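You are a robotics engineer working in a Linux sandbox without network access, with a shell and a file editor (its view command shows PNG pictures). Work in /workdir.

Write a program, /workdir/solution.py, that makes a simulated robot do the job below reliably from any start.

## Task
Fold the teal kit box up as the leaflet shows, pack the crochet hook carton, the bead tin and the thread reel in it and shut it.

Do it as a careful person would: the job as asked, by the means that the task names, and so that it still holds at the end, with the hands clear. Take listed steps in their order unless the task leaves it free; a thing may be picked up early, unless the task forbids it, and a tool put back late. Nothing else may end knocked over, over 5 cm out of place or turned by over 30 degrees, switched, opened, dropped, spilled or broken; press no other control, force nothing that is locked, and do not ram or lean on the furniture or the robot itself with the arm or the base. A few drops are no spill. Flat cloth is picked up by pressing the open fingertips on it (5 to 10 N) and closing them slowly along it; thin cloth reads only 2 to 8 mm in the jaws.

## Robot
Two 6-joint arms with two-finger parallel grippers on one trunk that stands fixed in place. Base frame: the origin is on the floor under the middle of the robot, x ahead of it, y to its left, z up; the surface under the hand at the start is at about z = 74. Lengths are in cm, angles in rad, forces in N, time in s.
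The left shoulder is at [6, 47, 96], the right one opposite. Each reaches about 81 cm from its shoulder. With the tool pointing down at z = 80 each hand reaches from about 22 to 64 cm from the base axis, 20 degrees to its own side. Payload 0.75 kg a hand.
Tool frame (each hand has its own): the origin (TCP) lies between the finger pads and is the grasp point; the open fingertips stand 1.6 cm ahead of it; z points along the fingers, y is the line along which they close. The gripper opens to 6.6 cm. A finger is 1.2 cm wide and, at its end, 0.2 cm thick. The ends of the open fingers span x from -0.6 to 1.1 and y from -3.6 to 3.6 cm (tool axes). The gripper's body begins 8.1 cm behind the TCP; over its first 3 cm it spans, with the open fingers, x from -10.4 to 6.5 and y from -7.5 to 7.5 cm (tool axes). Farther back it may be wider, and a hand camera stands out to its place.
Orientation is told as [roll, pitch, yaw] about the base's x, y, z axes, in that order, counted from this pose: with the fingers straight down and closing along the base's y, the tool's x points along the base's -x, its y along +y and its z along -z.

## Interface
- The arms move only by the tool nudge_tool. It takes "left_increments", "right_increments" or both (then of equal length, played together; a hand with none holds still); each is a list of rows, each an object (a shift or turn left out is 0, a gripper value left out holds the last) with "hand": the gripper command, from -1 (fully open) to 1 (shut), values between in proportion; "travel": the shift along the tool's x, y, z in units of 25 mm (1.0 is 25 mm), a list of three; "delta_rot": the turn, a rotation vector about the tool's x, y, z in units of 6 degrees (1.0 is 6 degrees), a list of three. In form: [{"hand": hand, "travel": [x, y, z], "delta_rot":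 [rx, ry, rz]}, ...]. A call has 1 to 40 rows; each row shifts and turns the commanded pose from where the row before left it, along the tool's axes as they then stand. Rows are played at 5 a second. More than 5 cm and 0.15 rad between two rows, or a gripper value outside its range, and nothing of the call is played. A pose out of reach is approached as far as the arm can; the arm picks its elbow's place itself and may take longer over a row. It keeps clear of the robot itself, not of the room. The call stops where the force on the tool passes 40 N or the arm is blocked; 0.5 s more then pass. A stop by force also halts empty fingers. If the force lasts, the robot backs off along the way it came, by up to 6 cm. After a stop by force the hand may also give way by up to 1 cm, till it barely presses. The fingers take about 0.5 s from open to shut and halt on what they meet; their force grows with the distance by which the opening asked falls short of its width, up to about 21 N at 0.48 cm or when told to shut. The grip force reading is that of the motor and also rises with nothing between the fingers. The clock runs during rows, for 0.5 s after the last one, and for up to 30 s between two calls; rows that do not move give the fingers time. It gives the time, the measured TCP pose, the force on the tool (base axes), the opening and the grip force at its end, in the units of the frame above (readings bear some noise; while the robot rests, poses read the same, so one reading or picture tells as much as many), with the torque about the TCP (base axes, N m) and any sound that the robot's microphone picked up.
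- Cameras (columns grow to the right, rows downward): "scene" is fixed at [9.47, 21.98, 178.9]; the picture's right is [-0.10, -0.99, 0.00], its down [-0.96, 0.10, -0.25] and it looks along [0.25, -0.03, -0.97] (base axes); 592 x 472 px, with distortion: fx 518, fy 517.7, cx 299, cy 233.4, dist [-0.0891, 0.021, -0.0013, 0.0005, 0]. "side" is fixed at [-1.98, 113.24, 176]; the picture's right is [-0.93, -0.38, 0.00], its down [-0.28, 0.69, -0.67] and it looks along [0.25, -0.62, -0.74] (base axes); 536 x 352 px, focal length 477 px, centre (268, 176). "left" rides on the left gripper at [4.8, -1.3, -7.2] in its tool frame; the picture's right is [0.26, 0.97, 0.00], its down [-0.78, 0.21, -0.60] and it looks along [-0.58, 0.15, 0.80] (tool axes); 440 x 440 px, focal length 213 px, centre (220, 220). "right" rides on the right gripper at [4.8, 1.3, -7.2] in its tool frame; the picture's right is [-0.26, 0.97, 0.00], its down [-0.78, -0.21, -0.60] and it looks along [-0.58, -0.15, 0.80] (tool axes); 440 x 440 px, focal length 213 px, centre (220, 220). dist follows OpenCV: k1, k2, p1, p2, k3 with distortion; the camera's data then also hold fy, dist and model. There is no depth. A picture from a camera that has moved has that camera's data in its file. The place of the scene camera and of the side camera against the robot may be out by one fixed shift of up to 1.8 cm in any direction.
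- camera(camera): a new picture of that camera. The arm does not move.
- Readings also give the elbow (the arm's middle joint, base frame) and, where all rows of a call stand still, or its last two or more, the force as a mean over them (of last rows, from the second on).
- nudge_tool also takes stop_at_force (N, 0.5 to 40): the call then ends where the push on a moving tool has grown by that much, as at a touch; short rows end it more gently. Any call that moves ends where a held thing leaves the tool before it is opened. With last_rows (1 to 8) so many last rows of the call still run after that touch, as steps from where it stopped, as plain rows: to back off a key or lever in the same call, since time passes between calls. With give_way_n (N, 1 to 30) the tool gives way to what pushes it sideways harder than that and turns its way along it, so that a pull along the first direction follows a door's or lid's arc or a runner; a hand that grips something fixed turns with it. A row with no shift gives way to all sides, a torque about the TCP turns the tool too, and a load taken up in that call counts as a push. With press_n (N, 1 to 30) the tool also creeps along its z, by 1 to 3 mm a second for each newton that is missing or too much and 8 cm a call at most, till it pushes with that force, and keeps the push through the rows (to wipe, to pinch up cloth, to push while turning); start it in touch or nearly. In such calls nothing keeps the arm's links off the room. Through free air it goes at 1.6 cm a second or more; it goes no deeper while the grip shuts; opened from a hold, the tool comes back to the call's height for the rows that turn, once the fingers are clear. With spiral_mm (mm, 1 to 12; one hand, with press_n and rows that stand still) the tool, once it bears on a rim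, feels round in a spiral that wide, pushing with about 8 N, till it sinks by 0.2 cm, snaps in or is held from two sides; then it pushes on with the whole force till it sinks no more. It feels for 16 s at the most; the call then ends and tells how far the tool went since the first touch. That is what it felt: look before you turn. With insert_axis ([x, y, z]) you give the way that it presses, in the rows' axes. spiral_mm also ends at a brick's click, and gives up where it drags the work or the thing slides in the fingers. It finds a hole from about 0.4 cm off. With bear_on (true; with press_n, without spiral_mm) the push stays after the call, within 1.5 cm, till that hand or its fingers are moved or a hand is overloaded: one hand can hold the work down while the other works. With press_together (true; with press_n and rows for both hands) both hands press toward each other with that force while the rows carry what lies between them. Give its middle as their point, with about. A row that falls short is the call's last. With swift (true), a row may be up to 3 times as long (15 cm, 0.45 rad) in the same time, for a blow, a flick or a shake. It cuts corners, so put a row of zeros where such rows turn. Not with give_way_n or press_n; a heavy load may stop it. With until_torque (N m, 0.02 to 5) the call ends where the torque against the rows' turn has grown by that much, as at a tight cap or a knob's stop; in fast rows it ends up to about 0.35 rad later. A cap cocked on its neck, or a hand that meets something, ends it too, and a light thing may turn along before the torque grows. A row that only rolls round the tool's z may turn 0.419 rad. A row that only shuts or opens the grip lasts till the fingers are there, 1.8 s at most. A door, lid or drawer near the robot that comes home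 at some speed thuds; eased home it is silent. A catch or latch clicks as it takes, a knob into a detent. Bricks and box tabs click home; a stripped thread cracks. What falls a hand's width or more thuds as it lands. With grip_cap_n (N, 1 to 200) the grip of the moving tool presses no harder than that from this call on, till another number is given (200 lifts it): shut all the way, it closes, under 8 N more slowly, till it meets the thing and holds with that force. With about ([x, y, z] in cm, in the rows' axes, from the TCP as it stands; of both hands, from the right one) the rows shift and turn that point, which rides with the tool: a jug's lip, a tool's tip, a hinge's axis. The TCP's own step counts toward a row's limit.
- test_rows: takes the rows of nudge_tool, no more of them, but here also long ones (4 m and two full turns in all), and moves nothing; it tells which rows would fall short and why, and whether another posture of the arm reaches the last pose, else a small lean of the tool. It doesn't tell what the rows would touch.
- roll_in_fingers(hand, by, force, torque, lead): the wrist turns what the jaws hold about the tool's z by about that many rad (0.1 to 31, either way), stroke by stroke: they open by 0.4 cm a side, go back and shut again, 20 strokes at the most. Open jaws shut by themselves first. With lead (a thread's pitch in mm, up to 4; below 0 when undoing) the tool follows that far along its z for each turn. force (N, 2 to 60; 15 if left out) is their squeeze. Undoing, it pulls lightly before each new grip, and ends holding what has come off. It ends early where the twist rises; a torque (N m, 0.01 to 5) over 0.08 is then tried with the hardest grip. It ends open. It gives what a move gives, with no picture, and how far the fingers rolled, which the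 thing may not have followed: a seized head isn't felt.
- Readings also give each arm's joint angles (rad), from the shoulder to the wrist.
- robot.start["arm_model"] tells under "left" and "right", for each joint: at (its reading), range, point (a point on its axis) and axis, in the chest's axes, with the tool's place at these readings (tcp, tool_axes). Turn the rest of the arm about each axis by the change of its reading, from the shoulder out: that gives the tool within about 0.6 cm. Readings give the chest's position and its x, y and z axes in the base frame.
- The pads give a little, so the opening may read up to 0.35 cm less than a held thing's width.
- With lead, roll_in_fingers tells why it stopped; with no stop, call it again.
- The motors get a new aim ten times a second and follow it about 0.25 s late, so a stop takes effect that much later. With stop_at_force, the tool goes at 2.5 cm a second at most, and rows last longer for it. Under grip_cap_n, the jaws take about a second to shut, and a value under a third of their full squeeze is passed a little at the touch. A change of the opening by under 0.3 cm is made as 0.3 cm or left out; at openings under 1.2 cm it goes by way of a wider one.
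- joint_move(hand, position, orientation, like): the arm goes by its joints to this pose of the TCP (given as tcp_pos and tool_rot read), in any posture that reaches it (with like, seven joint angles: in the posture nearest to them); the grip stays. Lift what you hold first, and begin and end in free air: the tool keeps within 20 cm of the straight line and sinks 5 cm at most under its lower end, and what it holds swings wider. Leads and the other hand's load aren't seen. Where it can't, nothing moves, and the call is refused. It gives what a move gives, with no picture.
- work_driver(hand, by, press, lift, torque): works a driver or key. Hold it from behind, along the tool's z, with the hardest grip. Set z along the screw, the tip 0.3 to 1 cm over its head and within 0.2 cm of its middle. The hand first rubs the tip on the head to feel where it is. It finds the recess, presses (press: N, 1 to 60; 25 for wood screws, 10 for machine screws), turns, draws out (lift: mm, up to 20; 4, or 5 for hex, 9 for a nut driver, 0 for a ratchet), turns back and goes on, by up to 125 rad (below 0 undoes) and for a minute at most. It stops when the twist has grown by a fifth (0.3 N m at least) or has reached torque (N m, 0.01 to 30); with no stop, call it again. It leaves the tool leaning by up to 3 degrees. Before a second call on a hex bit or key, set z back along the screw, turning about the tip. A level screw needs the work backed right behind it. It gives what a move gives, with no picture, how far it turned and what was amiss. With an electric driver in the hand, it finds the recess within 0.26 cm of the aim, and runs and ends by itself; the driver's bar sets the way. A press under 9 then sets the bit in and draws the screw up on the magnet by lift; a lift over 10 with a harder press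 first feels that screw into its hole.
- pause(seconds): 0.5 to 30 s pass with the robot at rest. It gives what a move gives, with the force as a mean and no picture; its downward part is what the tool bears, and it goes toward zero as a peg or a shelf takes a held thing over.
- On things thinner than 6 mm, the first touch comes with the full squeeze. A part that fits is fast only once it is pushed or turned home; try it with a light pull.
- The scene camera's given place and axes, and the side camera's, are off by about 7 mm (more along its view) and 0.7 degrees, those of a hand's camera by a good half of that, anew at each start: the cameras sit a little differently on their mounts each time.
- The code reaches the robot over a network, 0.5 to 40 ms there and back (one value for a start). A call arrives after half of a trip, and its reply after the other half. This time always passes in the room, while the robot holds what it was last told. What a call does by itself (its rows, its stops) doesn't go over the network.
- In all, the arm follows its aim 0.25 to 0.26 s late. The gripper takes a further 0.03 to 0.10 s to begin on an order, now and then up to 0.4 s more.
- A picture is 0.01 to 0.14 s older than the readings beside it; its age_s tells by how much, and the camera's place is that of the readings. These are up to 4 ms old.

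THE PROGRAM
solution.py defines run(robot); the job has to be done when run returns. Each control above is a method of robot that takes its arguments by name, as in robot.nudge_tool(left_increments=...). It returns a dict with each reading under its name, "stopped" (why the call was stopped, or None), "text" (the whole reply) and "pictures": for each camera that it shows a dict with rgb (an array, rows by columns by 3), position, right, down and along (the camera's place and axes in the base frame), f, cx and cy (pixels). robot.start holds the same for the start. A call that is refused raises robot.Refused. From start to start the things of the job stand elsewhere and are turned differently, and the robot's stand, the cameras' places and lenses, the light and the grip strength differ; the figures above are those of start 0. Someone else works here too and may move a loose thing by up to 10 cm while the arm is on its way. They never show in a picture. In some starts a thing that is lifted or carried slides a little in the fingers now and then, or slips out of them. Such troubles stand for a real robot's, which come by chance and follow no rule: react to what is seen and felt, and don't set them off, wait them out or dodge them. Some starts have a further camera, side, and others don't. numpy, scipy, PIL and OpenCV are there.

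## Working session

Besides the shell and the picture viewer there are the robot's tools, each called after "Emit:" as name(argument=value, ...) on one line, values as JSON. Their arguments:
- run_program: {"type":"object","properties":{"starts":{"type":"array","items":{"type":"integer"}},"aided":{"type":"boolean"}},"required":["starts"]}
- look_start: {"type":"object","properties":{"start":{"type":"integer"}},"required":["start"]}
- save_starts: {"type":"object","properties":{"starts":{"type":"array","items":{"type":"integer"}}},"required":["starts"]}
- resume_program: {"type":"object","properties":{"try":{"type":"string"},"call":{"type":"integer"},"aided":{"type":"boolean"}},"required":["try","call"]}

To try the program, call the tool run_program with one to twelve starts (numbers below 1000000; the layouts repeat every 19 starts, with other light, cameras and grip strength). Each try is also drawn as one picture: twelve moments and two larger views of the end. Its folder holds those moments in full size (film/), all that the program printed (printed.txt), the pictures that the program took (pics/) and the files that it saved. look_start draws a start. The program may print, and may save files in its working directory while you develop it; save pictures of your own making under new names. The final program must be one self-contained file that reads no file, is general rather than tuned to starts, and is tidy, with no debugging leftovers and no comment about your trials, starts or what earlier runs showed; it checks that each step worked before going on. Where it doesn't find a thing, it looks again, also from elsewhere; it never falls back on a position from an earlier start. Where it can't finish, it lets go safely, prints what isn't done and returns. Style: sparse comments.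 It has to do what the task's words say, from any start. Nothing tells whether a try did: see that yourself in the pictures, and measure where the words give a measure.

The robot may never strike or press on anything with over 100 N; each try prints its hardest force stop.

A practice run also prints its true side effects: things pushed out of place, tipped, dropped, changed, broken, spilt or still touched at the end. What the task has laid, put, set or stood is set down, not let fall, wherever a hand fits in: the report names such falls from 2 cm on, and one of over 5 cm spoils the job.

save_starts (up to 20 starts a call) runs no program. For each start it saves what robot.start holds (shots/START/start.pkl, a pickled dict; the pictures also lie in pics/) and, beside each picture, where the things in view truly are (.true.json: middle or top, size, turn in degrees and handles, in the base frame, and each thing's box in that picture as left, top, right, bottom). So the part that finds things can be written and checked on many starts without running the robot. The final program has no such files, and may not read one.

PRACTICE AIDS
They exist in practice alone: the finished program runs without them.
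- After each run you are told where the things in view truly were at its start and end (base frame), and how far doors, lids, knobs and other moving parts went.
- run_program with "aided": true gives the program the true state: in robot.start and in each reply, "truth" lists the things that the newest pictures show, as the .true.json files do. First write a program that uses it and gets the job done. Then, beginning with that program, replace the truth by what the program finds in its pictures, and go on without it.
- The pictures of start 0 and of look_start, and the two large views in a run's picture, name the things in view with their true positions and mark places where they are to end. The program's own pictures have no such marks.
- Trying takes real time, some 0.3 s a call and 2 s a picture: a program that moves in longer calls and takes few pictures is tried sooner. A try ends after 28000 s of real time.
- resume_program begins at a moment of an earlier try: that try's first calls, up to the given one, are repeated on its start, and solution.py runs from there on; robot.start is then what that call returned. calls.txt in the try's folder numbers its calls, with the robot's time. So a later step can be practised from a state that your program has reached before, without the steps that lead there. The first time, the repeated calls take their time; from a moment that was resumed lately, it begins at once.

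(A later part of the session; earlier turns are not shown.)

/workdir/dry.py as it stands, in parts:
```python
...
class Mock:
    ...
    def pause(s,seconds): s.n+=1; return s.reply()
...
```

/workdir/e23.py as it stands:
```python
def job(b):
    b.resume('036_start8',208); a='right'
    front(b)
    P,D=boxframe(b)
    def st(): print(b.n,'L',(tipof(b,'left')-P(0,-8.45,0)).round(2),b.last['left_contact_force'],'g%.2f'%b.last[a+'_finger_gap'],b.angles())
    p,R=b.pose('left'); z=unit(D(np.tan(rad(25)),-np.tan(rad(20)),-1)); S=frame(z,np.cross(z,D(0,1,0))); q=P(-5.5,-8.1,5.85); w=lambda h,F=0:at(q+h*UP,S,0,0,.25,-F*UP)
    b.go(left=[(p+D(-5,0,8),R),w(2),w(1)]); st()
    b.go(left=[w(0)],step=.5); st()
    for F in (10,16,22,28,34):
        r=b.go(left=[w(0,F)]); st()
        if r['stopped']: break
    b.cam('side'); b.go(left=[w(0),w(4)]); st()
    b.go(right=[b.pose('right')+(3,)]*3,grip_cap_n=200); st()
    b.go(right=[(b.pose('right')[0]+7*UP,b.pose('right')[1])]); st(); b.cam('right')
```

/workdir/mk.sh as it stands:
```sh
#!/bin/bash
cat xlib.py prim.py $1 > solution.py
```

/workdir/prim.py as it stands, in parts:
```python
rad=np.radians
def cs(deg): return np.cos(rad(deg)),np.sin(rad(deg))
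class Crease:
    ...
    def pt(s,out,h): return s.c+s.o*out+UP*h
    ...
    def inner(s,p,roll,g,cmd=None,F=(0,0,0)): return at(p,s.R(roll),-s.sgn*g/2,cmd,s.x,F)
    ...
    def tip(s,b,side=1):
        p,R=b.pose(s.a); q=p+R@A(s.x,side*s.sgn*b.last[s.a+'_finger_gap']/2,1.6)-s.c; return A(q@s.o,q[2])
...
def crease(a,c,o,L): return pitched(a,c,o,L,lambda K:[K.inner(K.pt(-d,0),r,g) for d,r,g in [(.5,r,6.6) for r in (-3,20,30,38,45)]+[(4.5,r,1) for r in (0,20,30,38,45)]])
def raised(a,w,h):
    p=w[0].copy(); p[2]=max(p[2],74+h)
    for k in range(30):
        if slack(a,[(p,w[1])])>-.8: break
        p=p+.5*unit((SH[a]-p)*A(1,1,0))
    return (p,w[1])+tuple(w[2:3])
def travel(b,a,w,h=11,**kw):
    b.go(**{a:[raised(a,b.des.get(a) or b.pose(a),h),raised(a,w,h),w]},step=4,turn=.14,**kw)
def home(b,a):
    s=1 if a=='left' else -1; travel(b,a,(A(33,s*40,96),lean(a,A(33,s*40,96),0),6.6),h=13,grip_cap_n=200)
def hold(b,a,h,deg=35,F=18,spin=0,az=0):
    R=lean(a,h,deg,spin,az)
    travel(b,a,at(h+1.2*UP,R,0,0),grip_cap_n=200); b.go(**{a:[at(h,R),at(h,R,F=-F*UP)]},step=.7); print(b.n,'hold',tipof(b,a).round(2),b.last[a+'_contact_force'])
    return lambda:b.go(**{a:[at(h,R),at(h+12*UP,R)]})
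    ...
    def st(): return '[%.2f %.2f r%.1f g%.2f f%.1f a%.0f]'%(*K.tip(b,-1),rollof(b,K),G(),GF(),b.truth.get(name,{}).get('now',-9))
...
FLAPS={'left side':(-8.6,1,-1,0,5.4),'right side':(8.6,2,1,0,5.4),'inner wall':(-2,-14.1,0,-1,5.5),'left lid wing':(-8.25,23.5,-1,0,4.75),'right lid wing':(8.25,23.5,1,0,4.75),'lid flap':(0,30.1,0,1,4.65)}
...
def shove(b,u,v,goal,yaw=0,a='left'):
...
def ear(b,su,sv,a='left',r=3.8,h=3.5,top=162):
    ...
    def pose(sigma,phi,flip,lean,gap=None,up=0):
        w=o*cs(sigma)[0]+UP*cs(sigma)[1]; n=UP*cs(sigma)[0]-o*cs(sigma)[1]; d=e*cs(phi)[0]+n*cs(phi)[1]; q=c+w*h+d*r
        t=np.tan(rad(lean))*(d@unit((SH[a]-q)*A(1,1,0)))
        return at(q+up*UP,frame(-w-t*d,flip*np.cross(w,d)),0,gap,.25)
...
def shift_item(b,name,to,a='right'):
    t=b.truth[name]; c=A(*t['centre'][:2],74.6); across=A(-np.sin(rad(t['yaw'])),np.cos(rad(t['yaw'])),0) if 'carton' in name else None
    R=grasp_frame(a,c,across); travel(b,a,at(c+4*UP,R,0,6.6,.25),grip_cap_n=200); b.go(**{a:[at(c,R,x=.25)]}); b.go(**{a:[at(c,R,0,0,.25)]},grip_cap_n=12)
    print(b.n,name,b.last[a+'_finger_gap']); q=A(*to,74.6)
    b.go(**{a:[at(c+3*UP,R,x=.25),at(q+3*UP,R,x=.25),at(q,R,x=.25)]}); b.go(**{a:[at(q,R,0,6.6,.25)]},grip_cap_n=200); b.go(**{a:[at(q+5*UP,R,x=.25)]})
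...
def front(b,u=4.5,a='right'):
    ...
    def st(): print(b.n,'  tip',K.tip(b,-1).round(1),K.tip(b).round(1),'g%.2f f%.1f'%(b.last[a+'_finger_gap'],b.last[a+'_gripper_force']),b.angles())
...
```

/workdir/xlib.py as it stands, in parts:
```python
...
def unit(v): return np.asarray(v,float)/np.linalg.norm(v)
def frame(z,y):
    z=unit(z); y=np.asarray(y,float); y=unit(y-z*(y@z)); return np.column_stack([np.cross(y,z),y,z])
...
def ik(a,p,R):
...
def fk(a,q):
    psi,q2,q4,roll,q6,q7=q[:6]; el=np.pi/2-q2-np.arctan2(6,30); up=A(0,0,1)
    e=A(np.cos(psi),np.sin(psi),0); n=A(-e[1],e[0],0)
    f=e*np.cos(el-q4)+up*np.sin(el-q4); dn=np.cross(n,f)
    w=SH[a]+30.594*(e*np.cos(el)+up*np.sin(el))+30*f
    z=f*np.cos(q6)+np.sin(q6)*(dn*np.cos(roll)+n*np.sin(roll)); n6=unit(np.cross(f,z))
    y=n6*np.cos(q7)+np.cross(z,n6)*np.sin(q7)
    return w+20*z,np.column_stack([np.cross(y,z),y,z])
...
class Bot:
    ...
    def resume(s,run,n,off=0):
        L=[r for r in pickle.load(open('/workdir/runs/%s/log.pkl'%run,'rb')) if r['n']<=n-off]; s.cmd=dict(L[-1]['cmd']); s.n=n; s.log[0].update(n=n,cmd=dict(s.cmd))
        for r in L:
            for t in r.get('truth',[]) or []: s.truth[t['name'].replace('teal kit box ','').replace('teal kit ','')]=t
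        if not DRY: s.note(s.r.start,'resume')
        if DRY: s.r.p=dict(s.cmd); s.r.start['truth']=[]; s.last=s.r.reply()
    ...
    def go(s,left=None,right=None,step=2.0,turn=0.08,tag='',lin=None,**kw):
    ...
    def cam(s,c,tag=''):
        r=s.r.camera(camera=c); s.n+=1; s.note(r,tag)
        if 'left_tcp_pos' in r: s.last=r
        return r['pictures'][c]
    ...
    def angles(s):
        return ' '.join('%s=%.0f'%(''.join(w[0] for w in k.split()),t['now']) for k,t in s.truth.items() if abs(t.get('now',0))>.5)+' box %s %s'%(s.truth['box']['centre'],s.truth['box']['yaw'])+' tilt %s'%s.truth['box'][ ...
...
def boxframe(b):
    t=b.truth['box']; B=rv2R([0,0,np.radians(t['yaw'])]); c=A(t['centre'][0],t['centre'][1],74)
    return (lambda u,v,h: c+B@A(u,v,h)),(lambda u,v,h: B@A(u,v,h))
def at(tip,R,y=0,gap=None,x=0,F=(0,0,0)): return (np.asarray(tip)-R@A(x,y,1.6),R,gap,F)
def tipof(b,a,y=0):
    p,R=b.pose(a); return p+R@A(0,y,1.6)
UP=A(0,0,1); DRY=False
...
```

```bash
cd /workdir && python3 - <<'E'
s=open('prim.py').read()
s=s.replace('''def travel(b,a,w,h=11,**kw):
    b.go(**{a:[raised(a,b.des.get(a) or b.pose(a),h),raised(a,w,h),w]},step=4,turn=.14,**kw)''','''def between(a,w0,w1):
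    # straight line; the wrist turns by its joints, so never through a limit
    j0,j1=ik(a,*w0[:2])[:6],ik(a,*w1[:2])[:6]; n=int(np.abs(j1-j0).max()/.3)+1
    return [(w0[0]+(w1[0]-w0[0])*k,fk(a,j0+(j1-j0)*k)[1])+tuple(w1[2:3]) for k in np.arange(1,n)/n]+[w1]
def travel(b,a,w,h=11,**kw):
    w0,w1=raised(a,b.des.get(a) or b.pose(a),h),raised(a,w,h)
    b.go(**{a:[w0]+between(a,w0,w1)+[w]},step=4,turn=.14,**kw)''')
open('prim.py','w').write(s)
s=open('e23.py').read()
s=s.replace("np.tan(rad(25)),-np.tan(rad(20))","np.tan(rad(40)),-np.tan(rad(15))").replace("b.go(left=[(p+D(-5,0,8),R),w(2),w(1)]); st()","w0=(p+D(-5,2,7),R); w1=at(q+D(-2,3,3),S,0,0,.25); b.go(left=[w0]+between('left',w0,w1)+[w(2),w(1)],turn=.14); st()")
open('e23.py','w').write(s)
E
./mk.sh e23.py; python3 dry.py 8 -v | grep clear| cut -c1-100
```

```text
   [1] clear 99.0 low 2.3 r d40 q6 0.8..1.2 q7 -0.6..-0.0
   [2] clear 99.0 low 2.3 r d42 q6 0.7..0.7 q7 -0.6..-0.4
   [3] clear 99.0 low 2.3 r d42 q6 0.7..0.8 q7 -0.5..-0.4
   [4] clear 99.0 low 2.3 r d45 q6 0.7..0.8 q7 -0.5..-0.3
   [5] clear 9.5 low 2.3 r d52 q6 0.7..1.0 q7 -0.2..0.7
   [6] clear 7.0 low 2.3 r d55 q6 1.1..1.1 q7 0.7..0.8
   [7] clear 7.2 low 2.3 r d54 q6 1.1..1.1 q7 0.8..0.8
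   [8] clear 3.9 low 3.7 l d53 q6 0.5..0.9 q7 -1.8..-0.1
   [9] clear 4.2 low 7.0 l d53 q6 0.8..0.8 q7 -0.2..-0.2
   [10] clear 4.4 low 7.0 l d53 q6 0.8..0.8 q7 -0.2..-0.2
   [11] clear 4.4 low 7.0 l d53 q6 0.8..0.8 q7 -0.2..-0.2
   [12] clear 4.4 low 7.0 l d53 q6 0.8..0.8 q7 -0.2..-0.2
   [13] clear 4.4 low 7.0 l d53 q6 0.8..0.8 q7 -0.2..-0.2
   [14] clear 4.4 low 7.0 l d53 q6 0.8..0.8 q7 -0.2..-0.2
   [16] clear 3.4 low 7.0 l d53 q6 0.8..0.9 q7 -0.2..-0.1
   [17] clear 3.4 low 10.0 r d54 q6 1.1..1.1 q7 0.8..0.8
   [18] clear 3.8 low 11.0 r d55 q6 1.2..1.3 q7 0.8..0.8
```

Emit:
resume_program(try="036_start8", call=208, aided=true)

```text
start 8: the program ran to its end; ended at 403 s after 18 calls; force stops 2, the hardest at 44 N; side effects: none; picture: runs/038_start8/film.png
truly, at the start (base frame, cm): teal kit box middle [44.6, 20.3, 74.1], turned 4.0 degrees; crochet hook carton middle [44.6, -14.8, 74.8], turned -8.0 degrees; teal kit box inside top [44.6, 20.4, 74.2], turned 4.0 degrees; bead tin middle [28.6, -8.7, 74.9], turned -98.0 degrees; thread reel middle [32.6, -1.0, 74.9], turned -67.0 degrees; teal kit box left side middle [33.3, 19.5, 74.1], turned to -0.0 degrees (shut 90.0, open 0.0); teal kit box left front ear middle [34.2, 8.3, 74.1], turned to -0.0 degrees (shut 90.0, open 0.0); teal kit box front wall middle [45.5, 9.2, 74.1], turned to -0.0 degrees (shut 90.0, open 0.0); teal kit box left back ear middle [32.5, 30.5, 74.1], turned to 0.0 degrees (shut 90.0, open 0.0); teal kit box wall top middle [45.7, 6.3, 74.1], turned to -0.0 degrees (shut 90.0, open 0.0); teal kit box inner wall middle [45.9, 3.4, 74.1], turned to -0.0 degrees (shut 90.0, open 0.0); teal kit box back wall middle [43.7, 31.5, 74.1], turned to -0.0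 degrees (shut 90.0, open 0.0); teal kit box right side middle [55.9, 21.2, 74.1], turned to -0.0 degrees (shut 90.0, open 0.0); teal kit box right front ear middle [56.7, 10.1, 74.1], turned to -0.0 degrees (shut 90.0, open 0.0); teal kit box left lid wing middle [32.5, 41.8, 74.1], turned to 0.0 degrees (shut 90.0, open 0.0); teal kit box right back ear middle [55.0, 32.3, 74.1], turned to 0.0 degrees (shut 90.0, open 0.0)
truly, at the end (base frame, cm): teal kit box middle [39.5, 3.8, 74.1], turned 5.0 degrees; crochet hook carton middle [50.0, -26.6, 74.8], turned -8.0 degrees; teal kit box inside top [39.5, 3.9, 74.2], turned 5.0 degrees; thread reel middle [51.9, -13.4, 74.9], turned -69.0 degrees; teal kit box inner wall middle [40.4, -7.2, 81.3], turned to 43.7 degrees (shut 90.0, open 0.0); teal kit box left front ear middle [34.1, -5.3, 77.2], turned to 81.7 degrees (shut 90.0, open 0.0); teal kit box front wall middle [40.3, -6.3, 76.2], turned to 51.7 degrees (shut 90.0, open 0.0); teal kit box right front ear middle [46.1, -4.2, 77.0], turned to 84.2 degrees (shut 90.0, open 0.0); teal kit box left side middle [30.6, 3.1, 76.8], turned to 82.0 degrees (shut 90.0, open 0.0); teal kit box right side middle [48.3, 4.5, 76.8], turned to 85.2 degrees (shut 90.0, open 0.0); teal kit box left back ear middle [29.1, 14.0, 76.7], turned to -12.6 degrees (shut 90.0, open 0.0); teal kit box right back ear middle [48.0, 15.6, 76.7], turned to -10.6 degrees (shut 90.0, open 0.0); teal kit box back wall middle [38.6, 14.9, 74.1], turned to 0.0 degrees (shut 90.0, open 0.0); teal kit box left lid wing middle [27.4, 25.2, 74.1], turned to 0.4 degrees (shut 90.0, open 0.0); teal kit box lid middle [37.8, 25.7, 74.1], turned to -0.0 degrees (shut 90.0, open 0.0); teal kit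 box right lid wing middle [48.1, 26.9, 74.1], turned to 0.3 degrees (shut 90.0, open 0.0)
truly, parts that move: teal kit box left side turns from 90 (shut) to 0 (open) degrees: -0 at the start, -0 to 90.3 on the way, 82 at the end; teal kit box left front ear turns from 90 (shut) to 0 (open) degrees: -0 at the start, -1.6 to 153.3 on the way, 81.7 at the end; teal kit box front wall turns from 90 (shut) to 0 (open) degrees: -0 at the start, -0.1 to 92.2 on the way, 51.7 at the end; teal kit box left back ear turns from 90 (shut) to 0 (open) degrees: 0 at the start, -12.6 to 0 on the way, -12.6 at the end; teal kit box wall top turns from 90 (shut) to 0 (open) degrees: -0 at the start, -0 to 34.7 on the way, 15.3 at the end; teal kit box inner wall turns from 90 (shut) to 0 (open) degrees: -0 at the start, -0 to 80.3 on the way, 43.7 at the end; teal kit box back wall turns from 90 (shut) to 0 (open) degrees: -0 at the start, -8.3 to 0.5 on the way, 0 at the end; teal kit box right side turns from 90 (shut) to 0 (open) degrees: -0 at the start, -0 to 91.4 on the way, 85.2 at the end
210   tip [7.5 4.5] [7.5 4.5] g0.00 f26.2 lbe=-13 ls=82 rbe=-11 rs=86 lfe=80 rfe=83 fw=10 iw=38 wt=15 box [39.3, -0.2, 74.1] 1.0 tilt 0
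211   tip [4.  7.6] [6.8 4.8] g3.97 f0.1 lbe=-13 ls=82 rbe=-11 rs=86 lfe=80 rfe=83 fw=36 iw=43 wt=18 box [39.3, -0.2, 74.1] 1.0 tilt 0
212   tip [-2.8  7.8] [0.4 4.5] g4.58 f0.8 lbe=-13 ls=79 rbe=-11 rs=84 lfe=88 rfe=89 fw=83 iw=50 wt=21 box [39.3, -0.1, 74.1] 1.0 tilt 0
213   tip [-3.3  6. ] [-0.1  5.4] g3.33 f0.1 lbe=-13 ls=81 rbe=-11 rs=84 lfe=103 rfe=109 fw=92 iw=67 wt=19 box [39.4, 0.0, 74.1] 1.0 tilt 0
   >> 214 stopped in row 4 (right hand): the force on the tool passed its limit at 40 N (the readings are from after the stop); the commanded pose is now the measured one
214   tip [-3.7  5.8] [0.3 5.5] g4.00 f0.0 lbe=-13 ls=82 rbe=-11 rs=84 l=-1 lfe=103 rfe=107 fw=92 iw=74 wt=17 box [39.6, 0.1, 74.1] 2.0 tilt 0
215   tip [-1.5  5.9] [-0.5  5.9] g1.02 f11.5 lbe=-13 ls=84 rbe=-11 rs=84 lfe=102 rfe=103 fw=92 iw=79 wt=16 box [39.8, 0.3, 74.1] 3.0 tilt 0
216 L [-5.34  0.18  6.54] [-3.9, 14.3, 4.2] g0.96 lbe=-13 ls=84 rbe=-11 rs=84 lfe=101 rfe=102 fw=92 iw=80 wt=17 box [39.8, 0.3, 74.1] 3.0 tilt 0
217 L [-5.23  0.06  6.04] [-4.6, 13.2, 8.4] g0.96 lbe=-13 ls=84 rbe=-11 rs=84 lfe=101 rfe=102 fw=91 iw=80 wt=17 box [39.8, 0.3, 74.1] 3.0 tilt 0
218 L [-5.26  0.11  5.99] [6.4, -11.0, 15.8] g0.90 lbe=-13 ls=84 rbe=-11 rs=84 lfe=102 rfe=103 fw=92 iw=75 wt=22 box [39.8, 0.3, 74.1] 3.0 tilt 0
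219 L [-5.34  0.25  5.98] [8.5, -7.2, 22.8] g0.86 lbe=-13 ls=84 rbe=-11 rs=85 lfe=103 rfe=104 fw=92 iw=68 wt=29 box [39.8, 0.3, 74.1] 3.0 tilt 0
220 L [-5.39  0.32  5.96] [13.1, -16.5, 29.3] g0.83 lbe=-13 ls=85 rbe=-11 rs=85 lfe=103 rfe=104 fw=92 iw=62 wt=35 box [39.8, 0.4, 74.1] 3.0 tilt 0
   >> 221 stopped in row 2 (left hand): the force on the tool passed its limit at 44 N (the readings are from after the stop); the commanded pose is now the measured one
221 L [-5.38  0.3   6.07] [-0.2, 1.0, 1.3] g0.80 lbe=-13 ls=85 rbe=-11 rs=85 lfe=103 rfe=104 fw=91 iw=63 wt=34 box [39.7, 0.4, 74.1] 3.0 tilt 0
223 L [-5.74 -0.55 10.4 ] [0.6, -0.7, -6.1] g0.77 lbe=-13 ls=85 rbe=-11 rs=85 lfe=103 rfe=104 fw=91 iw=63 wt=30 box [39.7, 0.4, 74.1] 3.0 tilt 0
224 L [-5.73 -0.57 10.52] [1.1, -1.8, -5.7] g3.04 lbe=-13 ls=85 rbe=-11 rs=85 lfe=93 rfe=93 fw=91 iw=62 wt=25 box [39.8, 1.6, 74.1] 4.0 tilt 0
225 L [-5.76 -0.61 10.59] [1.6, -2.0, -6.3] g3.04 lbe=-13 ls=82 rbe=-11 rs=85 lfe=82 rfe=84 fw=52 iw=44 wt=15 box [39.5, 3.8, 74.1] 5.0 tilt 0
```

```bash
cd /workdir
cat > e24.py <<'E'
def job(b):
    b.resume('034_start8',166); a='left'; print(b.angles())
    for name,F in (('left side',24),('right side',18)):
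        u,v,ou,ov,L=FLAPS[name]; P,D=boxframe(b); K=crease(a,P(u,v,0),D(ou,ov,0),L)
        travel(b,a,K.inner(K.pt(-5.1,8),2,6.6,6.6),grip_cap_n=200); p=K.pt(-5.1,.15); f=-17*UP
        def st(): print(b.n,K.tip(b,-1).round(2),K.tip(b).round(2),'g%.2f f%.1f'%(b.last[a+'_finger_gap'],b.last[a+'_gripper_force']),b.last[a+'_contact_force'],b.angles())
        b.go(left=[K.inner(p+.5*UP,1,6.6),K.inner(p,1,6.6),K.inner(p,1,6.6,F=f)],step=1.5)
        b.go(left=[K.inner(p,t,x,x,F=f) for t in np.linspace(1,45,10) for x in [5.1*cs(t)[0]+.4]],turn=.12); st()
        for g in (3.3,2.7,2.1,1.5):
            b.go(left=[K.inner(p,45,g,g,F=-F*UP)]*4); st()
        b.r.pause(seconds=4); b.n+=1
        g=1.5; b.go(left=[K.inner(p,45-43*k**2,x,x,F=f*(1-k)) for k in np.linspace(0,1,10)[1:] for x in [g+(6.6-g)*min(1,k*1.3)]]+[K.inner(p+7*UP,2,6.6)],turn=.14,step=3); b.cam(a); st()
E
./mk.sh e24.py; python3 dry.py 8 | grep clear| cut -c1-100
```

```text
   [7] clear 99.0 low 1.3 l d52 q6 1.6..1.6 q7 1.2..1.2
   [9] clear 99.0 low 1.4 l d51 q6 0.7..1.6 q7 0.9..1.2
   [17] clear 99.0 low 1.3 l d33 q6 0.6..0.6 q7 -1.1..-1.1
```

Emit:
resume_program(try="034_start8", call=166, aided=true)

```text
start 8: the program ran to its end; ended at 328 s after 20 calls; force stops 6, the hardest at 40 N; side effects: none; picture: runs/039_start8/film.png
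truly, at the start (base frame, cm): teal kit box middle [44.6, 20.3, 74.1], turned 4.0 degrees; crochet hook carton middle [44.6, -14.8, 74.8], turned -8.0 degrees; teal kit box inside top [44.6, 20.4, 74.2], turned 4.0 degrees; bead tin middle [28.6, -8.7, 74.9], turned -98.0 degrees; thread reel middle [32.6, -1.0, 74.9], turned -67.0 degrees; teal kit box left side middle [33.3, 19.5, 74.1], turned to -0.0 degrees (shut 90.0, open 0.0); teal kit box left front ear middle [34.2, 8.3, 74.1], turned to -0.0 degrees (shut 90.0, open 0.0); teal kit box front wall middle [45.5, 9.2, 74.1], turned to -0.0 degrees (shut 90.0, open 0.0); teal kit box left back ear middle [32.5, 30.5, 74.1], turned to 0.0 degrees (shut 90.0, open 0.0); teal kit box wall top middle [45.7, 6.3, 74.1], turned to -0.0 degrees (shut 90.0, open 0.0); teal kit box inner wall middle [45.9, 3.4, 74.1], turned to -0.0 degrees (shut 90.0, open 0.0); teal kit box back wall middle [43.7, 31.5, 74.1], turned to -0.0 degrees (shut 90.0, open 0.0); teal kit box right side middle [55.9, 21.2, 74.1], turned to -0.0 degrees (shut 90.0, open 0.0); teal kit box right front ear middle [56.7, 10.1, 74.1], turned to -0.0 degrees (shut 90.0, open 0.0); teal kit box left lid wing middle [32.5, 41.8, 74.1], turned to 0.0 degrees (shut 90.0, open 0.0); teal kit box right back ear middle [55.0, 32.3, 74.1], turned to 0.0 degrees (shut 90.0, open 0.0)
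truly, at the end (base frame, cm): teal kit box middle [42.2, 20.1, 74.1], turned 1.0 degrees; crochet hook carton middle [50.0, -26.6, 74.8], turned -8.0 degrees; teal kit box inside top [42.2, 20.2, 74.2], turned 1.0 degrees; bead tin middle [30.5, -26.8, 74.9], turned -98.0 degrees; thread reel middle [37.5, -27.9, 74.9], turned -67.0 degrees; teal kit box right side middle [50.7, 20.2, 76.8], turned to 93.5 degrees (shut 90.0, open 0.0); teal kit box right back ear middle [51.9, 30.9, 76.9], turned to -28.6 degrees (shut 90.0, open 0.0); teal kit box right front ear middle [52.1, 9.4, 76.9], turned to -28.4 degrees (shut 90.0, open 0.0); teal kit box back wall middle [42.1, 31.2, 74.1], turned to 0.1 degrees (shut 90.0, open 0.0); teal kit box front wall middle [42.3, 8.9, 74.1], turned to 0.4 degrees (shut 90.0, open 0.0); teal kit box left side middle [33.2, 20.0, 76.8], turned to 80.9 degrees (shut 90.0, open 0.0); teal kit box wall top middle [42.4, 6.0, 74.2], turned to 5.1 degrees (shut 90.0, open 0.0); teal kit box left back ear middle [32.5, 31.0, 76.6], turned to -12.6 degrees (shut 90.0, open 0.0); kit box leaflet middle [70.6, 29.2, 87.3], turned -87.0 degrees; teal kit box inner wall middle [42.4, 3.3, 75.4], turned to 20.3 degrees (shut 90.0, open 0.0); teal kit box left front ear middle [33.3, 8.8, 76.7], turned to -0.5 degrees (shut 90.0, open 0.0)
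truly, parts that move: teal kit box left side turns from 90 (shut) to 0 (open) degrees: -0 at the start, -0 to 116.6 on the way, 80.9 at the end; teal kit box left front ear turns from 90 (shut) to 0 (open) degrees: -0 at the start, -0.5 to -0 on the way, -0.5 at the end; teal kit box front wall turns from 90 (shut) to 0 (open) degrees: -0 at the start, -0.1 to 0.8 on the way, 0.4 at the end; teal kit box left back ear turns from 90 (shut) to 0 (open) degrees: 0 at the start, -12.6 to 0 on the way, -12.6 at the end; teal kit box wall top turns from 90 (shut) to 0 (open) degrees: -0 at the start, -0 to 5.1 on the way, 5.1 at the end; teal kit box inner wall turns from 90 (shut) to 0 (open) degrees: -0 at the start, -0 to 21 on the way, 20.3 at the end; teal kit box back wall turns from 90 (shut) to 0 (open) degrees: -0 at the start, -0 to 0.3 on the way, 0.1 at the end; teal kit box right side turns from 90 (shut) to 0 (open) degrees: -0 at the start, -0 to 158.5 on the way, 93.5 at the end
.6] lbe=-13 rbe=-11 ls=110 rs=86 wt=5 iw=21 rfe=-2 box [39.3, 19.8, 74.1] -4.0 tilt 0
   >> 170 stopped in row 6 (left hand): the force on the tool passed its limit at 40 N (the readings are from after the stop); the commanded pose is now the measured one
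170 [-5.07  0.25] [-2.69  2.34] g3.17 f0.1 [10.6, -7.0, 4.9] lbe=-13 rbe=-11 ls=98 rs=86 wt=5 iw=21 rfe=-2 box [42.8, 20.1, 74.1] 0.0 tilt 0
   >> 171 stopped in row 6 (left hand): the force on the tool passed its limit at 40 N (the readings are from after the stop); the commanded pose is now the measured one
171 [-4.99  0.27] [-3.04  1.98] g2.59 f0.0 [8.6, -5.2, 6.3] lbe=-13 rbe=-11 ls=103 rs=86 wt=5 iw=21 rfe=-2 box [43.0, 20.1, 74.1] 0.0 tilt 0
   >> 172 stopped in row 6 (left hand): the force on the tool passed its limit at 40 N (the readings are from after the stop); the commanded pose is now the measured one
172 [-5.    0.23] [-3.53  1.52] g1.95 f0.0 [3.5, -1.0, 7.5] lbe=-13 rbe=-11 ls=110 rs=85 wt=5 iw=21 rfe=-2 box [43.0, 20.1, 74.1] 0.0 tilt 0
   >> 173 stopped in row 6 (left hand): the force on the tool passed its limit at 40 N (the readings are from after the stop); the commanded pose is now the measured one
173 [-5.03  0.26] [-3.98  1.2 ] g1.41 f0.1 [4.0, -1.1, 6.9] lbe=-13 rbe=-11 ls=117 rs=85 wt=5 iw=21 rfe=-2 box [43.0, 20.0, 74.1] -1.0 tilt 0
176 [-5.07  7.05] [1.52 7.17] g6.59 f0.0 [0.5, -0.6, -8.1] lbe=-13 rbe=-11 ls=82 rs=85 wt=5 iw=21 rfe=-2 box [43.4, 19.9, 74.1] 0.0 tilt 0
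179 [-5.61  0.17] [-2.79  2.77] g3.84 f0.1 [-4.3, 5.8, 28.0] lbe=-13 rbe=-11 ls=81 rs=131 wt=5 iw=21 rfe=-2 box [43.1, 20.0, 74.1] 1.0 tilt 0
180 [-5.42  0.19] [-3.21  2.27] g3.04 f0.0 [6.4, 0.1, 23.8] lbe=-13 rbe=-13 ls=81 rs=142 wt=5 iw=21 rfe=-10 box [43.2, 20.0, 74.1] 1.0 tilt 0
181 [-5.42  0.2 ] [-3.55  1.99] g2.59 f0.1 [5.3, 2.0, 23.0] lbe=-13 rbe=-26 ls=81 rs=148 wt=5 iw=21 rfe=-25 box [43.1, 20.0, 74.1] 1.0 tilt 0
182 [-5.38  0.2 ] [-3.92  1.59] g2.02 f0.1 [7.9, -0.2, 21.7] lbe=-13 rbe=-39 ls=81 rs=153 fw=1 wt=5 iw=20 rfe=-39 box [42.8, 20.0, 74.1] 1.0 tilt 0
   >> 183 stopped in row 4 (left hand): the force on the tool passed its limit at 40 N (the readings are from after the stop); the commanded pose is now the measured one
183 [-5.29  0.22] [-4.12  1.36] g1.63 f1.4 [0.4, -0.8, 2.6] lbe=-13 rbe=-60 ls=81 rs=157 fw=1 wt=5 iw=20 rfe=-60 box [42.7, 20.0, 74.1] 1.0 tilt 0
186 [-5.31  7.14] [1.28 7.3 ] g6.59 f0.1 [0.3, 0.1, -7.5] lbe=-13 rbe=-29 ls=81 rs=94 wt=5 iw=20 rfe=-28 box [42.2, 20.1, 74.1] 1.0 tilt 0
```

```bash
cd /workdir && cat >> prim.py <<'E'
def crush(b,name,g=1.6,d=4.3,top=42,a='left'):
    u,v,ou,ov,L=FLAPS[name]; P,D=boxframe(b); K=crease(a,P(u,v,0),D(ou,ov,0),L)
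    travel(b,a,K.inner(K.pt(-d,8),2,6.6,6.6),grip_cap_n=200); p=K.pt(-d,.15); f=-16*UP; go=lambda *w,**k:b.go(**{a:list(w)},**k)
    def st(): print(b.n,K.tip(b,-1).round(2),K.tip(b).round(2),'g%.2f f%.1f'%(b.last[a+'_finger_gap'],b.last[a+'_gripper_force']),b.last[a+'_contact_force'],b.angles())
    go(K.inner(p+.5*UP,1,6.6),K.inner(p,1,6.6),K.inner(p,1,6.6,F=f),step=1.5)
    go(*[K.inner(p,t,x,x,F=f) for t in np.linspace(1,top,10) for x in [d*cs(t)[0]+.4]],turn=.12)
    go(*[K.inner(p,top,x,x,F=f) for x in list(np.linspace(d*cs(top)[0]+.4,g,5))+[g]*8]); st()
    go(*[K.inner(p,top+(2-top)*k**2,x,x,F=f*(1-k)) for k in np.linspace(0,1,10)[1:] for x in [g+(6.6-g)*min(1,k*1.3)]],K.inner(p+7*UP,2,6.6),turn=.14,step=3); b.cam(a); print(b.angles())
def press_top(b):
    P,D=boxframe(b)
    def st(): print(b.n,'L',(tipof(b,'left')-P(0,-8.45,0)).round(2),b.last['left_contact_force'],'g%.2f'%b.last['right_finger_gap'],b.angles())
    p,R=b.pose('left'); z=unit(D(np.tan(rad(40)),-np.tan(rad(15)),-1)); S=frame(z,np.cross(z,D(0,1,0))); q=P(-5.5,-8.1,5.85); w=lambda h,F=0:at(q+h*UP,S,0,0,.25,-F*UP)
    w0=(p+D(-5,2,7),R); w1=at(q+D(-2,3,3),S,0,0,.25); b.go(left=[w0]+between('left',w0,w1)+[w(2),w(1)],turn=.14)
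    b.go(left=[w(0)],step=.5); st()
    for F in (10,16,22,27):
        r=b.go(left=[w(0,F)]); st()
        if r['stopped']: break
    b.cam('side'); b.go(left=[w(0),w(4)]); st()
E
cat > e25.py <<'E'
def job(b):
    b.resume('034_start8',166)
    shift_item(b,'thread reel',(52,-14)); shift_item(b,'bead tin',(29,-29)); home(b,'right')
    crush(b,'left side'); crush(b,'right side')
    shove(b,-8.6,4,(39,0))
    P,D=boxframe(b); free=hold(b,'left',P(0,21,.15),20)
    ear(b,-1,-1,'right'); ear(b,1,-1,'right'); home(b,'right'); free()
    P,D=boxframe(b); free=hold(b,'left',P(-2,6,.15),30,spin=180,az=-38)
    front(b); press_top(b)
    b.go(right=[b.pose('right')+(3,)]*3,grip_cap_n=200)
    b.go(right=[(b.pose('right')[0]+7*UP,b.pose('right')[1])]); b.cam('right'); print(b.angles())
E
./mk.sh e25.py; python3 dry.py 8 | grep clear| cut -c1-100
```

```text
(no output)
```

Emit:
resume_program(try="034_start8", call=166, aided=true)

```text
start 8: the program ran to its end; ended at 431 s after 69 calls; force stops 3, the hardest at 40 N; side effects: none; picture: runs/040_start8/film.png
truly, at the start (base frame, cm): teal kit box middle [44.6, 20.3, 74.1], turned 4.0 degrees; crochet hook carton middle [44.6, -14.8, 74.8], turned -8.0 degrees; teal kit box inside top [44.6, 20.4, 74.2], turned 4.0 degrees; bead tin middle [28.6, -8.7, 74.9], turned -98.0 degrees; thread reel middle [32.6, -1.0, 74.9], turned -67.0 degrees; teal kit box left side middle [33.3, 19.5, 74.1], turned to -0.0 degrees (shut 90.0, open 0.0); teal kit box left front ear middle [34.2, 8.3, 74.1], turned to -0.0 degrees (shut 90.0, open 0.0); teal kit box front wall middle [45.5, 9.2, 74.1], turned to -0.0 degrees (shut 90.0, open 0.0); teal kit box left back ear middle [32.5, 30.5, 74.1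], turned to 0.0 degrees (shut 90.0, open 0.0); teal kit box wall top middle [45.7, 6.3, 74.1], turned to -0.0 degrees (shut 90.0, open 0.0); teal kit box inner wall middle [45.9, 3.4, 74.1], turned to -0.0 degrees (shut 90.0, open 0.0); teal kit box back wall middle [43.7, 31.5, 74.1], turned to -0.0 degrees (shut 90.0, open 0.0); teal kit box right side middle [55.9, 21.2, 74.1], turned to -0.0 degrees (shut 90.0, open 0.0); teal kit box right front ear middle [56.7, 10.1, 74.1], turned to -0.0 degrees (shut 90.0, open 0.0); teal kit box left lid wing middle [32.5, 41.8, 74.1], turned to 0.0 degrees (shut 90.0, open 0.0); teal kit box right back ear middle [55.0, 32.3, 74.1], turned to 0.0 degrees (shut 90.0, open 0.0)
truly, at the end (base frame, cm): teal kit box middle [39.4, 0.5, 74.1], turned -1.0 degrees; crochet hook carton middle [50.0, -26.6, 74.8], turned -8.0 degrees; teal kit box inside top [39.4, 0.6, 74.2], turned -1.0 degrees; bead tin middle [28.7, -28.4, 74.9], turned -97.0 degrees; thread reel middle [51.7, -13.5, 74.9], turned -69.0 degrees; teal kit box inner wall middle [39.3, -9.0, 79.9], turned to 75.1 degrees (shut 90.0, open 0.0); teal kit box left front ear middle [33.4, -7.9, 77.0], turned to 84.2 degrees (shut 90.0, open 0.0); teal kit box right front ear middle [45.0, -8.0, 76.9], turned to 86.5 degrees (shut 90.0, open 0.0); teal kit box wall top middle [39.2, -11.4, 78.6], turned to 28.8 degrees (shut 90.0, open 0.0); teal kit box front wall middle [39.3, -9.6, 76.2], turned to 51.7 degrees (shut 90.0, open 0.0); teal kit box left side middle [30.6, 0.6, 76.8], turned to 85.3 degrees (shut 90.0, open 0.0); teal kit box right side middle [48.1, 0.4, 76.8], turned to 88.2 degrees (shut 90.0, open 0.0); teal kit box left back ear middle [30.1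, 11.7, 76.7], turned to -13.2 degrees (shut 90.0, open 0.0); teal kit box right back ear middle [48.9, 11.4, 76.8], turned to -11.6 degrees (shut 90.0, open 0.0); teal kit box back wall middle [39.6, 11.7, 74.1], turned to -0.0 degrees (shut 90.0, open 0.0); teal kit box left lid wing middle [29.4, 23.0, 74.1], turned to 0.6 degrees (shut 90.0, open 0.0)
truly, parts that move: teal kit box left side turns from 90 (shut) to 0 (open) degrees: -0 at the start, -0 to 149.9 on the way, 85.3 at the end; teal kit box left front ear turns from 90 (shut) to 0 (open) degrees: -0 at the start, -32.7 to 157 on the way, 84.2 at the end; teal kit box front wall turns from 90 (shut) to 0 (open) degrees: -0 at the start, -0.1 to 90.5 on the way, 51.7 at the end; teal kit box left back ear turns from 90 (shut) to 0 (open) degrees: 0 at the start, -33.2 to 0 on the way, -13.2 at the end; teal kit box wall top turns from 90 (shut) to 0 (open) degrees: -0 at the start, -0 to 53.3 on the way, 28.8 at the end; teal kit box inner wall turns from 90 (shut) to 0 (open) degrees: -0 at the start, -0 to 126.7 on the way, 75.1 at the end; teal kit box back wall turns from 90 (shut) to 0 (open) degrees: -0 at the start, -12.9 to 0.2 on the way, -0 at the end; teal kit box right side turns from 90 (shut) to 0 (open) degrees: -0 at the start, -0 to 153.8 on the way, 88.2 at the end
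44 f2.8 [-0.9, 0.8, 4.2] lbe=-13 rbe=-33 ls=84 rs=154 lfe=-12 wt=5 iw=20 rfe=-33 box [40.2, 20.2, 74.1] -3.0 tilt 0
lbe=-13 rbe=-12 ls=84 rs=88 lfe=-12 wt=5 iw=20 rfe=-11 box [39.5, 20.4, 74.1] -4.0 tilt 0
198 moved lbe=-13 rbe=-12 ls=85 rs=88 lfe=-12 wt=5 iw=20 rfe=-11 box [39.0, -0.2, 74.1] -1.0 tilt 0
200 hold [38.96 20.95 74.51] [3.9, -3.7, 23.9]
208 left front ear (1, 0) g0.10 [41 84 g0.06] [95 84 g0.10] [157 83 g0.10] lbe=-13 rbe=-12 ls=85 rs=88 lfe=82 wt=5 iw=20 rfe=-11 box [39.0, -0.3, 74.1] -1.0 tilt 0
216 right front ear (-1, 20) g0.10 [-2 97 g1.09] [96 78 g0.10] [159 78 g0.22] lbe=-13 llw=1 rbe=-12 ls=85 rs=88 lfe=82 wt=5 iw=20 rfe=83 box [39.0, -0.1, 74.1] -1.0 tilt 0
220 hold [36.79  5.93 74.37] [3.3, -7.6, 22.6]
222   tip [8.1 4.4] [8.1 4.4] g0.00 f25.2 lbe=-13 llw=1 rbe=-12 ls=84 rs=88 lfe=82 fw=8 wt=13 iw=35 rfe=83 box [38.9, 0.0, 74.1] -1.0 tilt 0
223   tip [4.5 7.3] [7.3 4.6] g3.97 f0.1 lbe=-13 llw=1 rbe=-12 ls=84 rs=88 lfe=82 fw=28 wt=20 iw=48 rfe=83 box [38.9, 0.0, 74.1] -1.0 tilt 0
224   tip [-2.2  7.5] [1.  4.3] g4.58 f0.3 lbe=-13 llw=1 rbe=-12 ls=82 rs=85 lfe=87 fw=74 wt=22 iw=63 rfe=88 box [38.9, 0.0, 74.1] -1.0 tilt 0
225   tip [-2.7  4.4] [0.6 3.8] g3.42 f0.3 lbe=-13 llw=1 rbe=-12 ls=86 rs=85 lfe=90 fw=90 wt=20 iw=99 rfe=91 box [38.9, 0.1, 74.1] -1.0 tilt 0
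226   tip [-1.8  3.7] [0.3 3.7] g2.05 f7.5 lbe=-13 llw=1 rbe=-12 ls=86 rs=86 lfe=91 fw=90 wt=28 iw=116 rfe=91 box [39.0, 0.2, 74.1] 0.0 tilt 0
227   tip [-0.5  3.5] [0.2 3.5] g0.70 f6.3 lbe=-13 llw=1 rbe=-12 ls=88 rs=88 lfe=90 fw=90 wt=51 iw=124 rfe=90 box [39.0, 0.2, 74.1] 0.0 tilt 0
   >> 228 stopped in row 15 (right hand): the held thing left the tool; the commanded pose is now the measured one
   >> 229 stopped in row 2 (right hand): the held thing left the tool; the commanded pose is now the measured one
229 L [-7.75 12.52  7.44] [4.2, -7.7, 0.0] g0.70 lbe=-13 llw=1 rbe=-12 ls=88 rs=88 lfe=90 fw=90 wt=51 iw=124 rfe=90 box [39.1, 0.4, 74.1] -1.0 tilt 0
   >> 230 stopped in row 2 (right hand): the held thing left the tool; the commanded pose is now the measured one
230 L [-7.64 12.32  7.69] [0.8, 0.2, 0.6] g0.51 lbe=-13 llw=1 bw=-2 rbe=-12 ls=88 rs=88 lfe=90 fw=90 wt=53 iw=126 rfe=90 box [39.1, 0.6, 74.3] -2.0 tilt 1
232 L [-5.72  0.08 10.15] [0.8, -2.3, -6.6] g0.51 lbe=-13 llw=1 l=-1 bw=-2 rbe=-12 ls=88 rs=88 lfe=90 fw=90 wt=53 iw=127 rfe=90 box [39.2, 0.6, 74.3] -2.0 tilt 1
lbe=-13 llw=1 rbe=-12 ls=85 rs=88 lfe=84 fw=52 wt=29 iw=75 rfe=86 box [39.4, 0.5, 74.1] -1.0 tilt 0
```

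```bash
cd /workdir && cat > e26.py <<'E'
def job(b):
    b.resume('040_start8',227); print(b.angles())
    b.go(right=[b.pose('right')+(0,)]*3,grip_cap_n=12); print(b.angles(),b.last['right_finger_gap'])
    press_top(b)
    b.go(right=[b.pose('right')+(3,)]*3,grip_cap_n=200)
    b.go(right=[(b.pose('right')[0]+7*UP,b.pose('right')[1])]); b.cam('right'); print(b.angles())
E
./mk.sh e26.py; python3 dry.py 8 | grep clear| cut -c1-100
```

```text
(no output)
```

Emit:
resume_program(try="040_start8", call=227, aided=true)

```text
start 8: the program ran to its end; ended at 434 s after 12 calls; force stops 4, the hardest at 41 N; side effects: none; picture: runs/041_start8/film.png
truly, at the start (base frame, cm): teal kit box middle [44.6, 20.3, 74.1], turned 4.0 degrees; crochet hook carton middle [44.6, -14.8, 74.8], turned -8.0 degrees; teal kit box inside top [44.6, 20.4, 74.2], turned 4.0 degrees; bead tin middle [28.6, -8.7, 74.9], turned -98.0 degrees; thread reel middle [32.6, -1.0, 74.9], turned -67.0 degrees; teal kit box left side middle [33.3, 19.5, 74.1], turned to -0.0 degrees (shut 90.0, open 0.0); teal kit box left front ear middle [34.2, 8.3, 74.1], turned to -0.0 degrees (shut 90.0, open 0.0); teal kit box front wall middle [45.5, 9.2, 74.1], turned to -0.0 degrees (shut 90.0, open 0.0); teal kit box left back ear middle [32.5, 30.5, 74.1], turned to 0.0 degrees (shut 90.0, open 0.0); teal kit box wall top middle [45.7, 6.3, 74.1], turned to -0.0 degrees (shut 90.0, open 0.0); teal kit box inner wall middle [45.9, 3.4, 74.1], turned to -0.0 degrees (shut 90.0, open 0.0); teal kit box back wall middle [43.7, 31.5, 74.1], turned to -0.0 degrees (shut 90.0, open 0.0); teal kit box right side middle [55.9, 21.2, 74.1], turned to -0.0 degrees (shut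 90.0, open 0.0); teal kit box right front ear middle [56.7, 10.1, 74.1], turned to -0.0 degrees (shut 90.0, open 0.0); teal kit box left lid wing middle [32.5, 41.8, 74.1], turned to 0.0 degrees (shut 90.0, open 0.0); teal kit box right back ear middle [55.0, 32.3, 74.1], turned to 0.0 degrees (shut 90.0, open 0.0)
truly, at the end (base frame, cm): teal kit box middle [39.0, 0.5, 74.1], turned -2.0 degrees; crochet hook carton middle [50.0, -26.6, 74.8], turned -8.0 degrees; teal kit box inside top [39.0, 0.6, 74.2], turned -2.0 degrees; bead tin middle [28.7, -28.4, 74.9], turned -97.0 degrees; thread reel middle [51.7, -13.5, 74.9], turned -69.0 degrees; teal kit box wall top middle [38.7, -7.8, 79.5], turned to 88.3 degrees (shut 90.0, open 0.0); teal kit box inner wall middle [38.7, -7.5, 76.9], turned to 90.9 degrees (shut 90.0, open 0.0); teal kit box front wall middle [38.7, -8.0, 76.8], turned to 89.5 degrees (shut 90.0, open 0.0); teal kit box left side middle [30.3, 0.7, 76.8], turned to 89.2 degrees (shut 90.0, open 0.0); teal kit box right side middle [47.6, 0.2, 76.8], turned to 89.2 degrees (shut 90.0, open 0.0); teal kit box left back ear middle [30.0, 11.8, 76.8], turned to -13.2 degrees (shut 90.0, open 0.0); teal kit box right back ear middle [48.5, 11.2, 76.8], turned to -11.6 degrees (shut 90.0, open 0.0); teal kit box back wall middle [39.3, 11.6, 74.1], turned to -0.1 degrees (shut 90.0, open 0.0); teal kit box lid middle [39.6, 22.4, 74.1], turned to 0.1 degrees (shut 90.0, open 0.0); teal kit box left lid wing middle [29.2, 23.1, 74.1], turned to 0.6 degrees (shut 90.0, open 0.0); teal kit box right lid wing middle [50.0, 22.5, 74.1], turned to 0.4 degrees (shut 90.0, open 0.0)
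truly, parts that move: teal kit box left side turns from 90 (shut) to 0 (open) degrees: -0 at the start, -0 to 149.9 on the way, 89.2 at the end; teal kit box left front ear turns from 90 (shut) to 0 (open) degrees: -0 at the start, -32.7 to 157 on the way, 89.6 at the end; teal kit box front wall turns from 90 (shut) to 0 (open) degrees: -0 at the start, -0.1 to 90.5 on the way, 89.5 at the end; teal kit box left back ear turns from 90 (shut) to 0 (open) degrees: 0 at the start, -33.2 to 0 on the way, -13.2 at the end; teal kit box wall top turns from 90 (shut) to 0 (open) degrees: -0 at the start, -0 to 89.7 on the way, 88.3 at the end; teal kit box inner wall turns from 90 (shut) to 0 (open) degrees: -0 at the start, -0 to 125.3 on the way, 90.9 at the end; teal kit box back wall turns from 90 (shut) to 0 (open) degrees: -0 at the start, -12.9 to 0.2 on the way, -0.1 at the end; teal kit box right side turns from 90 (shut) to 0 (open) degrees: -0 at the start, -0 to 153.8 on the way, 89.2 at the end
rfe=90 wt=51 iw=124 fw=90 lbe=-13 rs=88 ls=88 lfe=90 rbe=-12 llw=1 box [39.0, 0.2, 74.1] 0.0 tilt 0
rfe=90 wt=54 iw=125 fw=90 lbe=-13 rs=88 ls=88 lfe=90 rbe=-12 llw=1 box [39.0, 0.2, 74.1] 0.0 tilt 0 0.58
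230 L [-5.52  0.54  5.88] [-4.4, 10.4, 7.1] g0.54 rfe=90 wt=55 bw=-1 iw=124 fw=90 lbe=-13 rs=88 ls=88 lfe=90 rbe=-12 llw=1 box [39.1, 0.3, 74.2] -1.0 tilt 1
231 L [-5.54  0.62  5.81] [3.9, -6.6, 16.1] g0.54 rfe=90 wt=55 iw=124 fw=90 lbe=-13 rs=88 ls=88 lfe=90 rbe=-12 llw=1 box [39.1, 0.3, 74.1] -1.0 tilt 0
232 L [-5.62  0.71  5.77] [7.6, -7.8, 21.2] g0.58 rfe=90 wt=60 iw=120 fw=90 lbe=-13 rs=88 ls=88 lfe=90 rbe=-12 llw=1 box [39.1, 0.3, 74.1] -1.0 tilt 0
   >> 233 ['heard: click, click']
233 L [-5.75  0.91  5.54] [9.4, -9.6, 27.6] g0.61 rfe=90 wt=88 iw=93 fw=90 lbe=-13 rs=89 ls=89 lfe=90 rbe=-12 llw=1 box [39.0, 0.4, 74.1] -2.0 tilt 0
   >> 234 stopped in row 2 (left hand): the force on the tool passed its limit at 41 N (the readings are from after the stop); the commanded pose is now the measured one
234 L [-5.78  0.94  5.58] [-1.2, 2.7, 3.6] g0.61 rfe=90 wt=90 iw=91 fw=90 lbe=-13 rs=89 ls=89 lfe=90 rbe=-12 llw=1 box [38.9, 0.4, 74.1] -2.0 tilt 0
236 L [-5.61  0.   10.28] [-0.5, -0.9, -6.7] g0.61 rfe=90 wt=90 iw=91 fw=90 lbe=-13 rs=89 ls=89 lfe=90 rbe=-12 llw=1 box [38.9, 0.5, 74.1] -2.0 tilt 0
rfe=90 wt=88 iw=91 fw=90 lbe=-13 rs=89 ls=89 lfe=90 rbe=-12 llw=1 box [39.0, 0.5, 74.1] -2.0 tilt 0
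```

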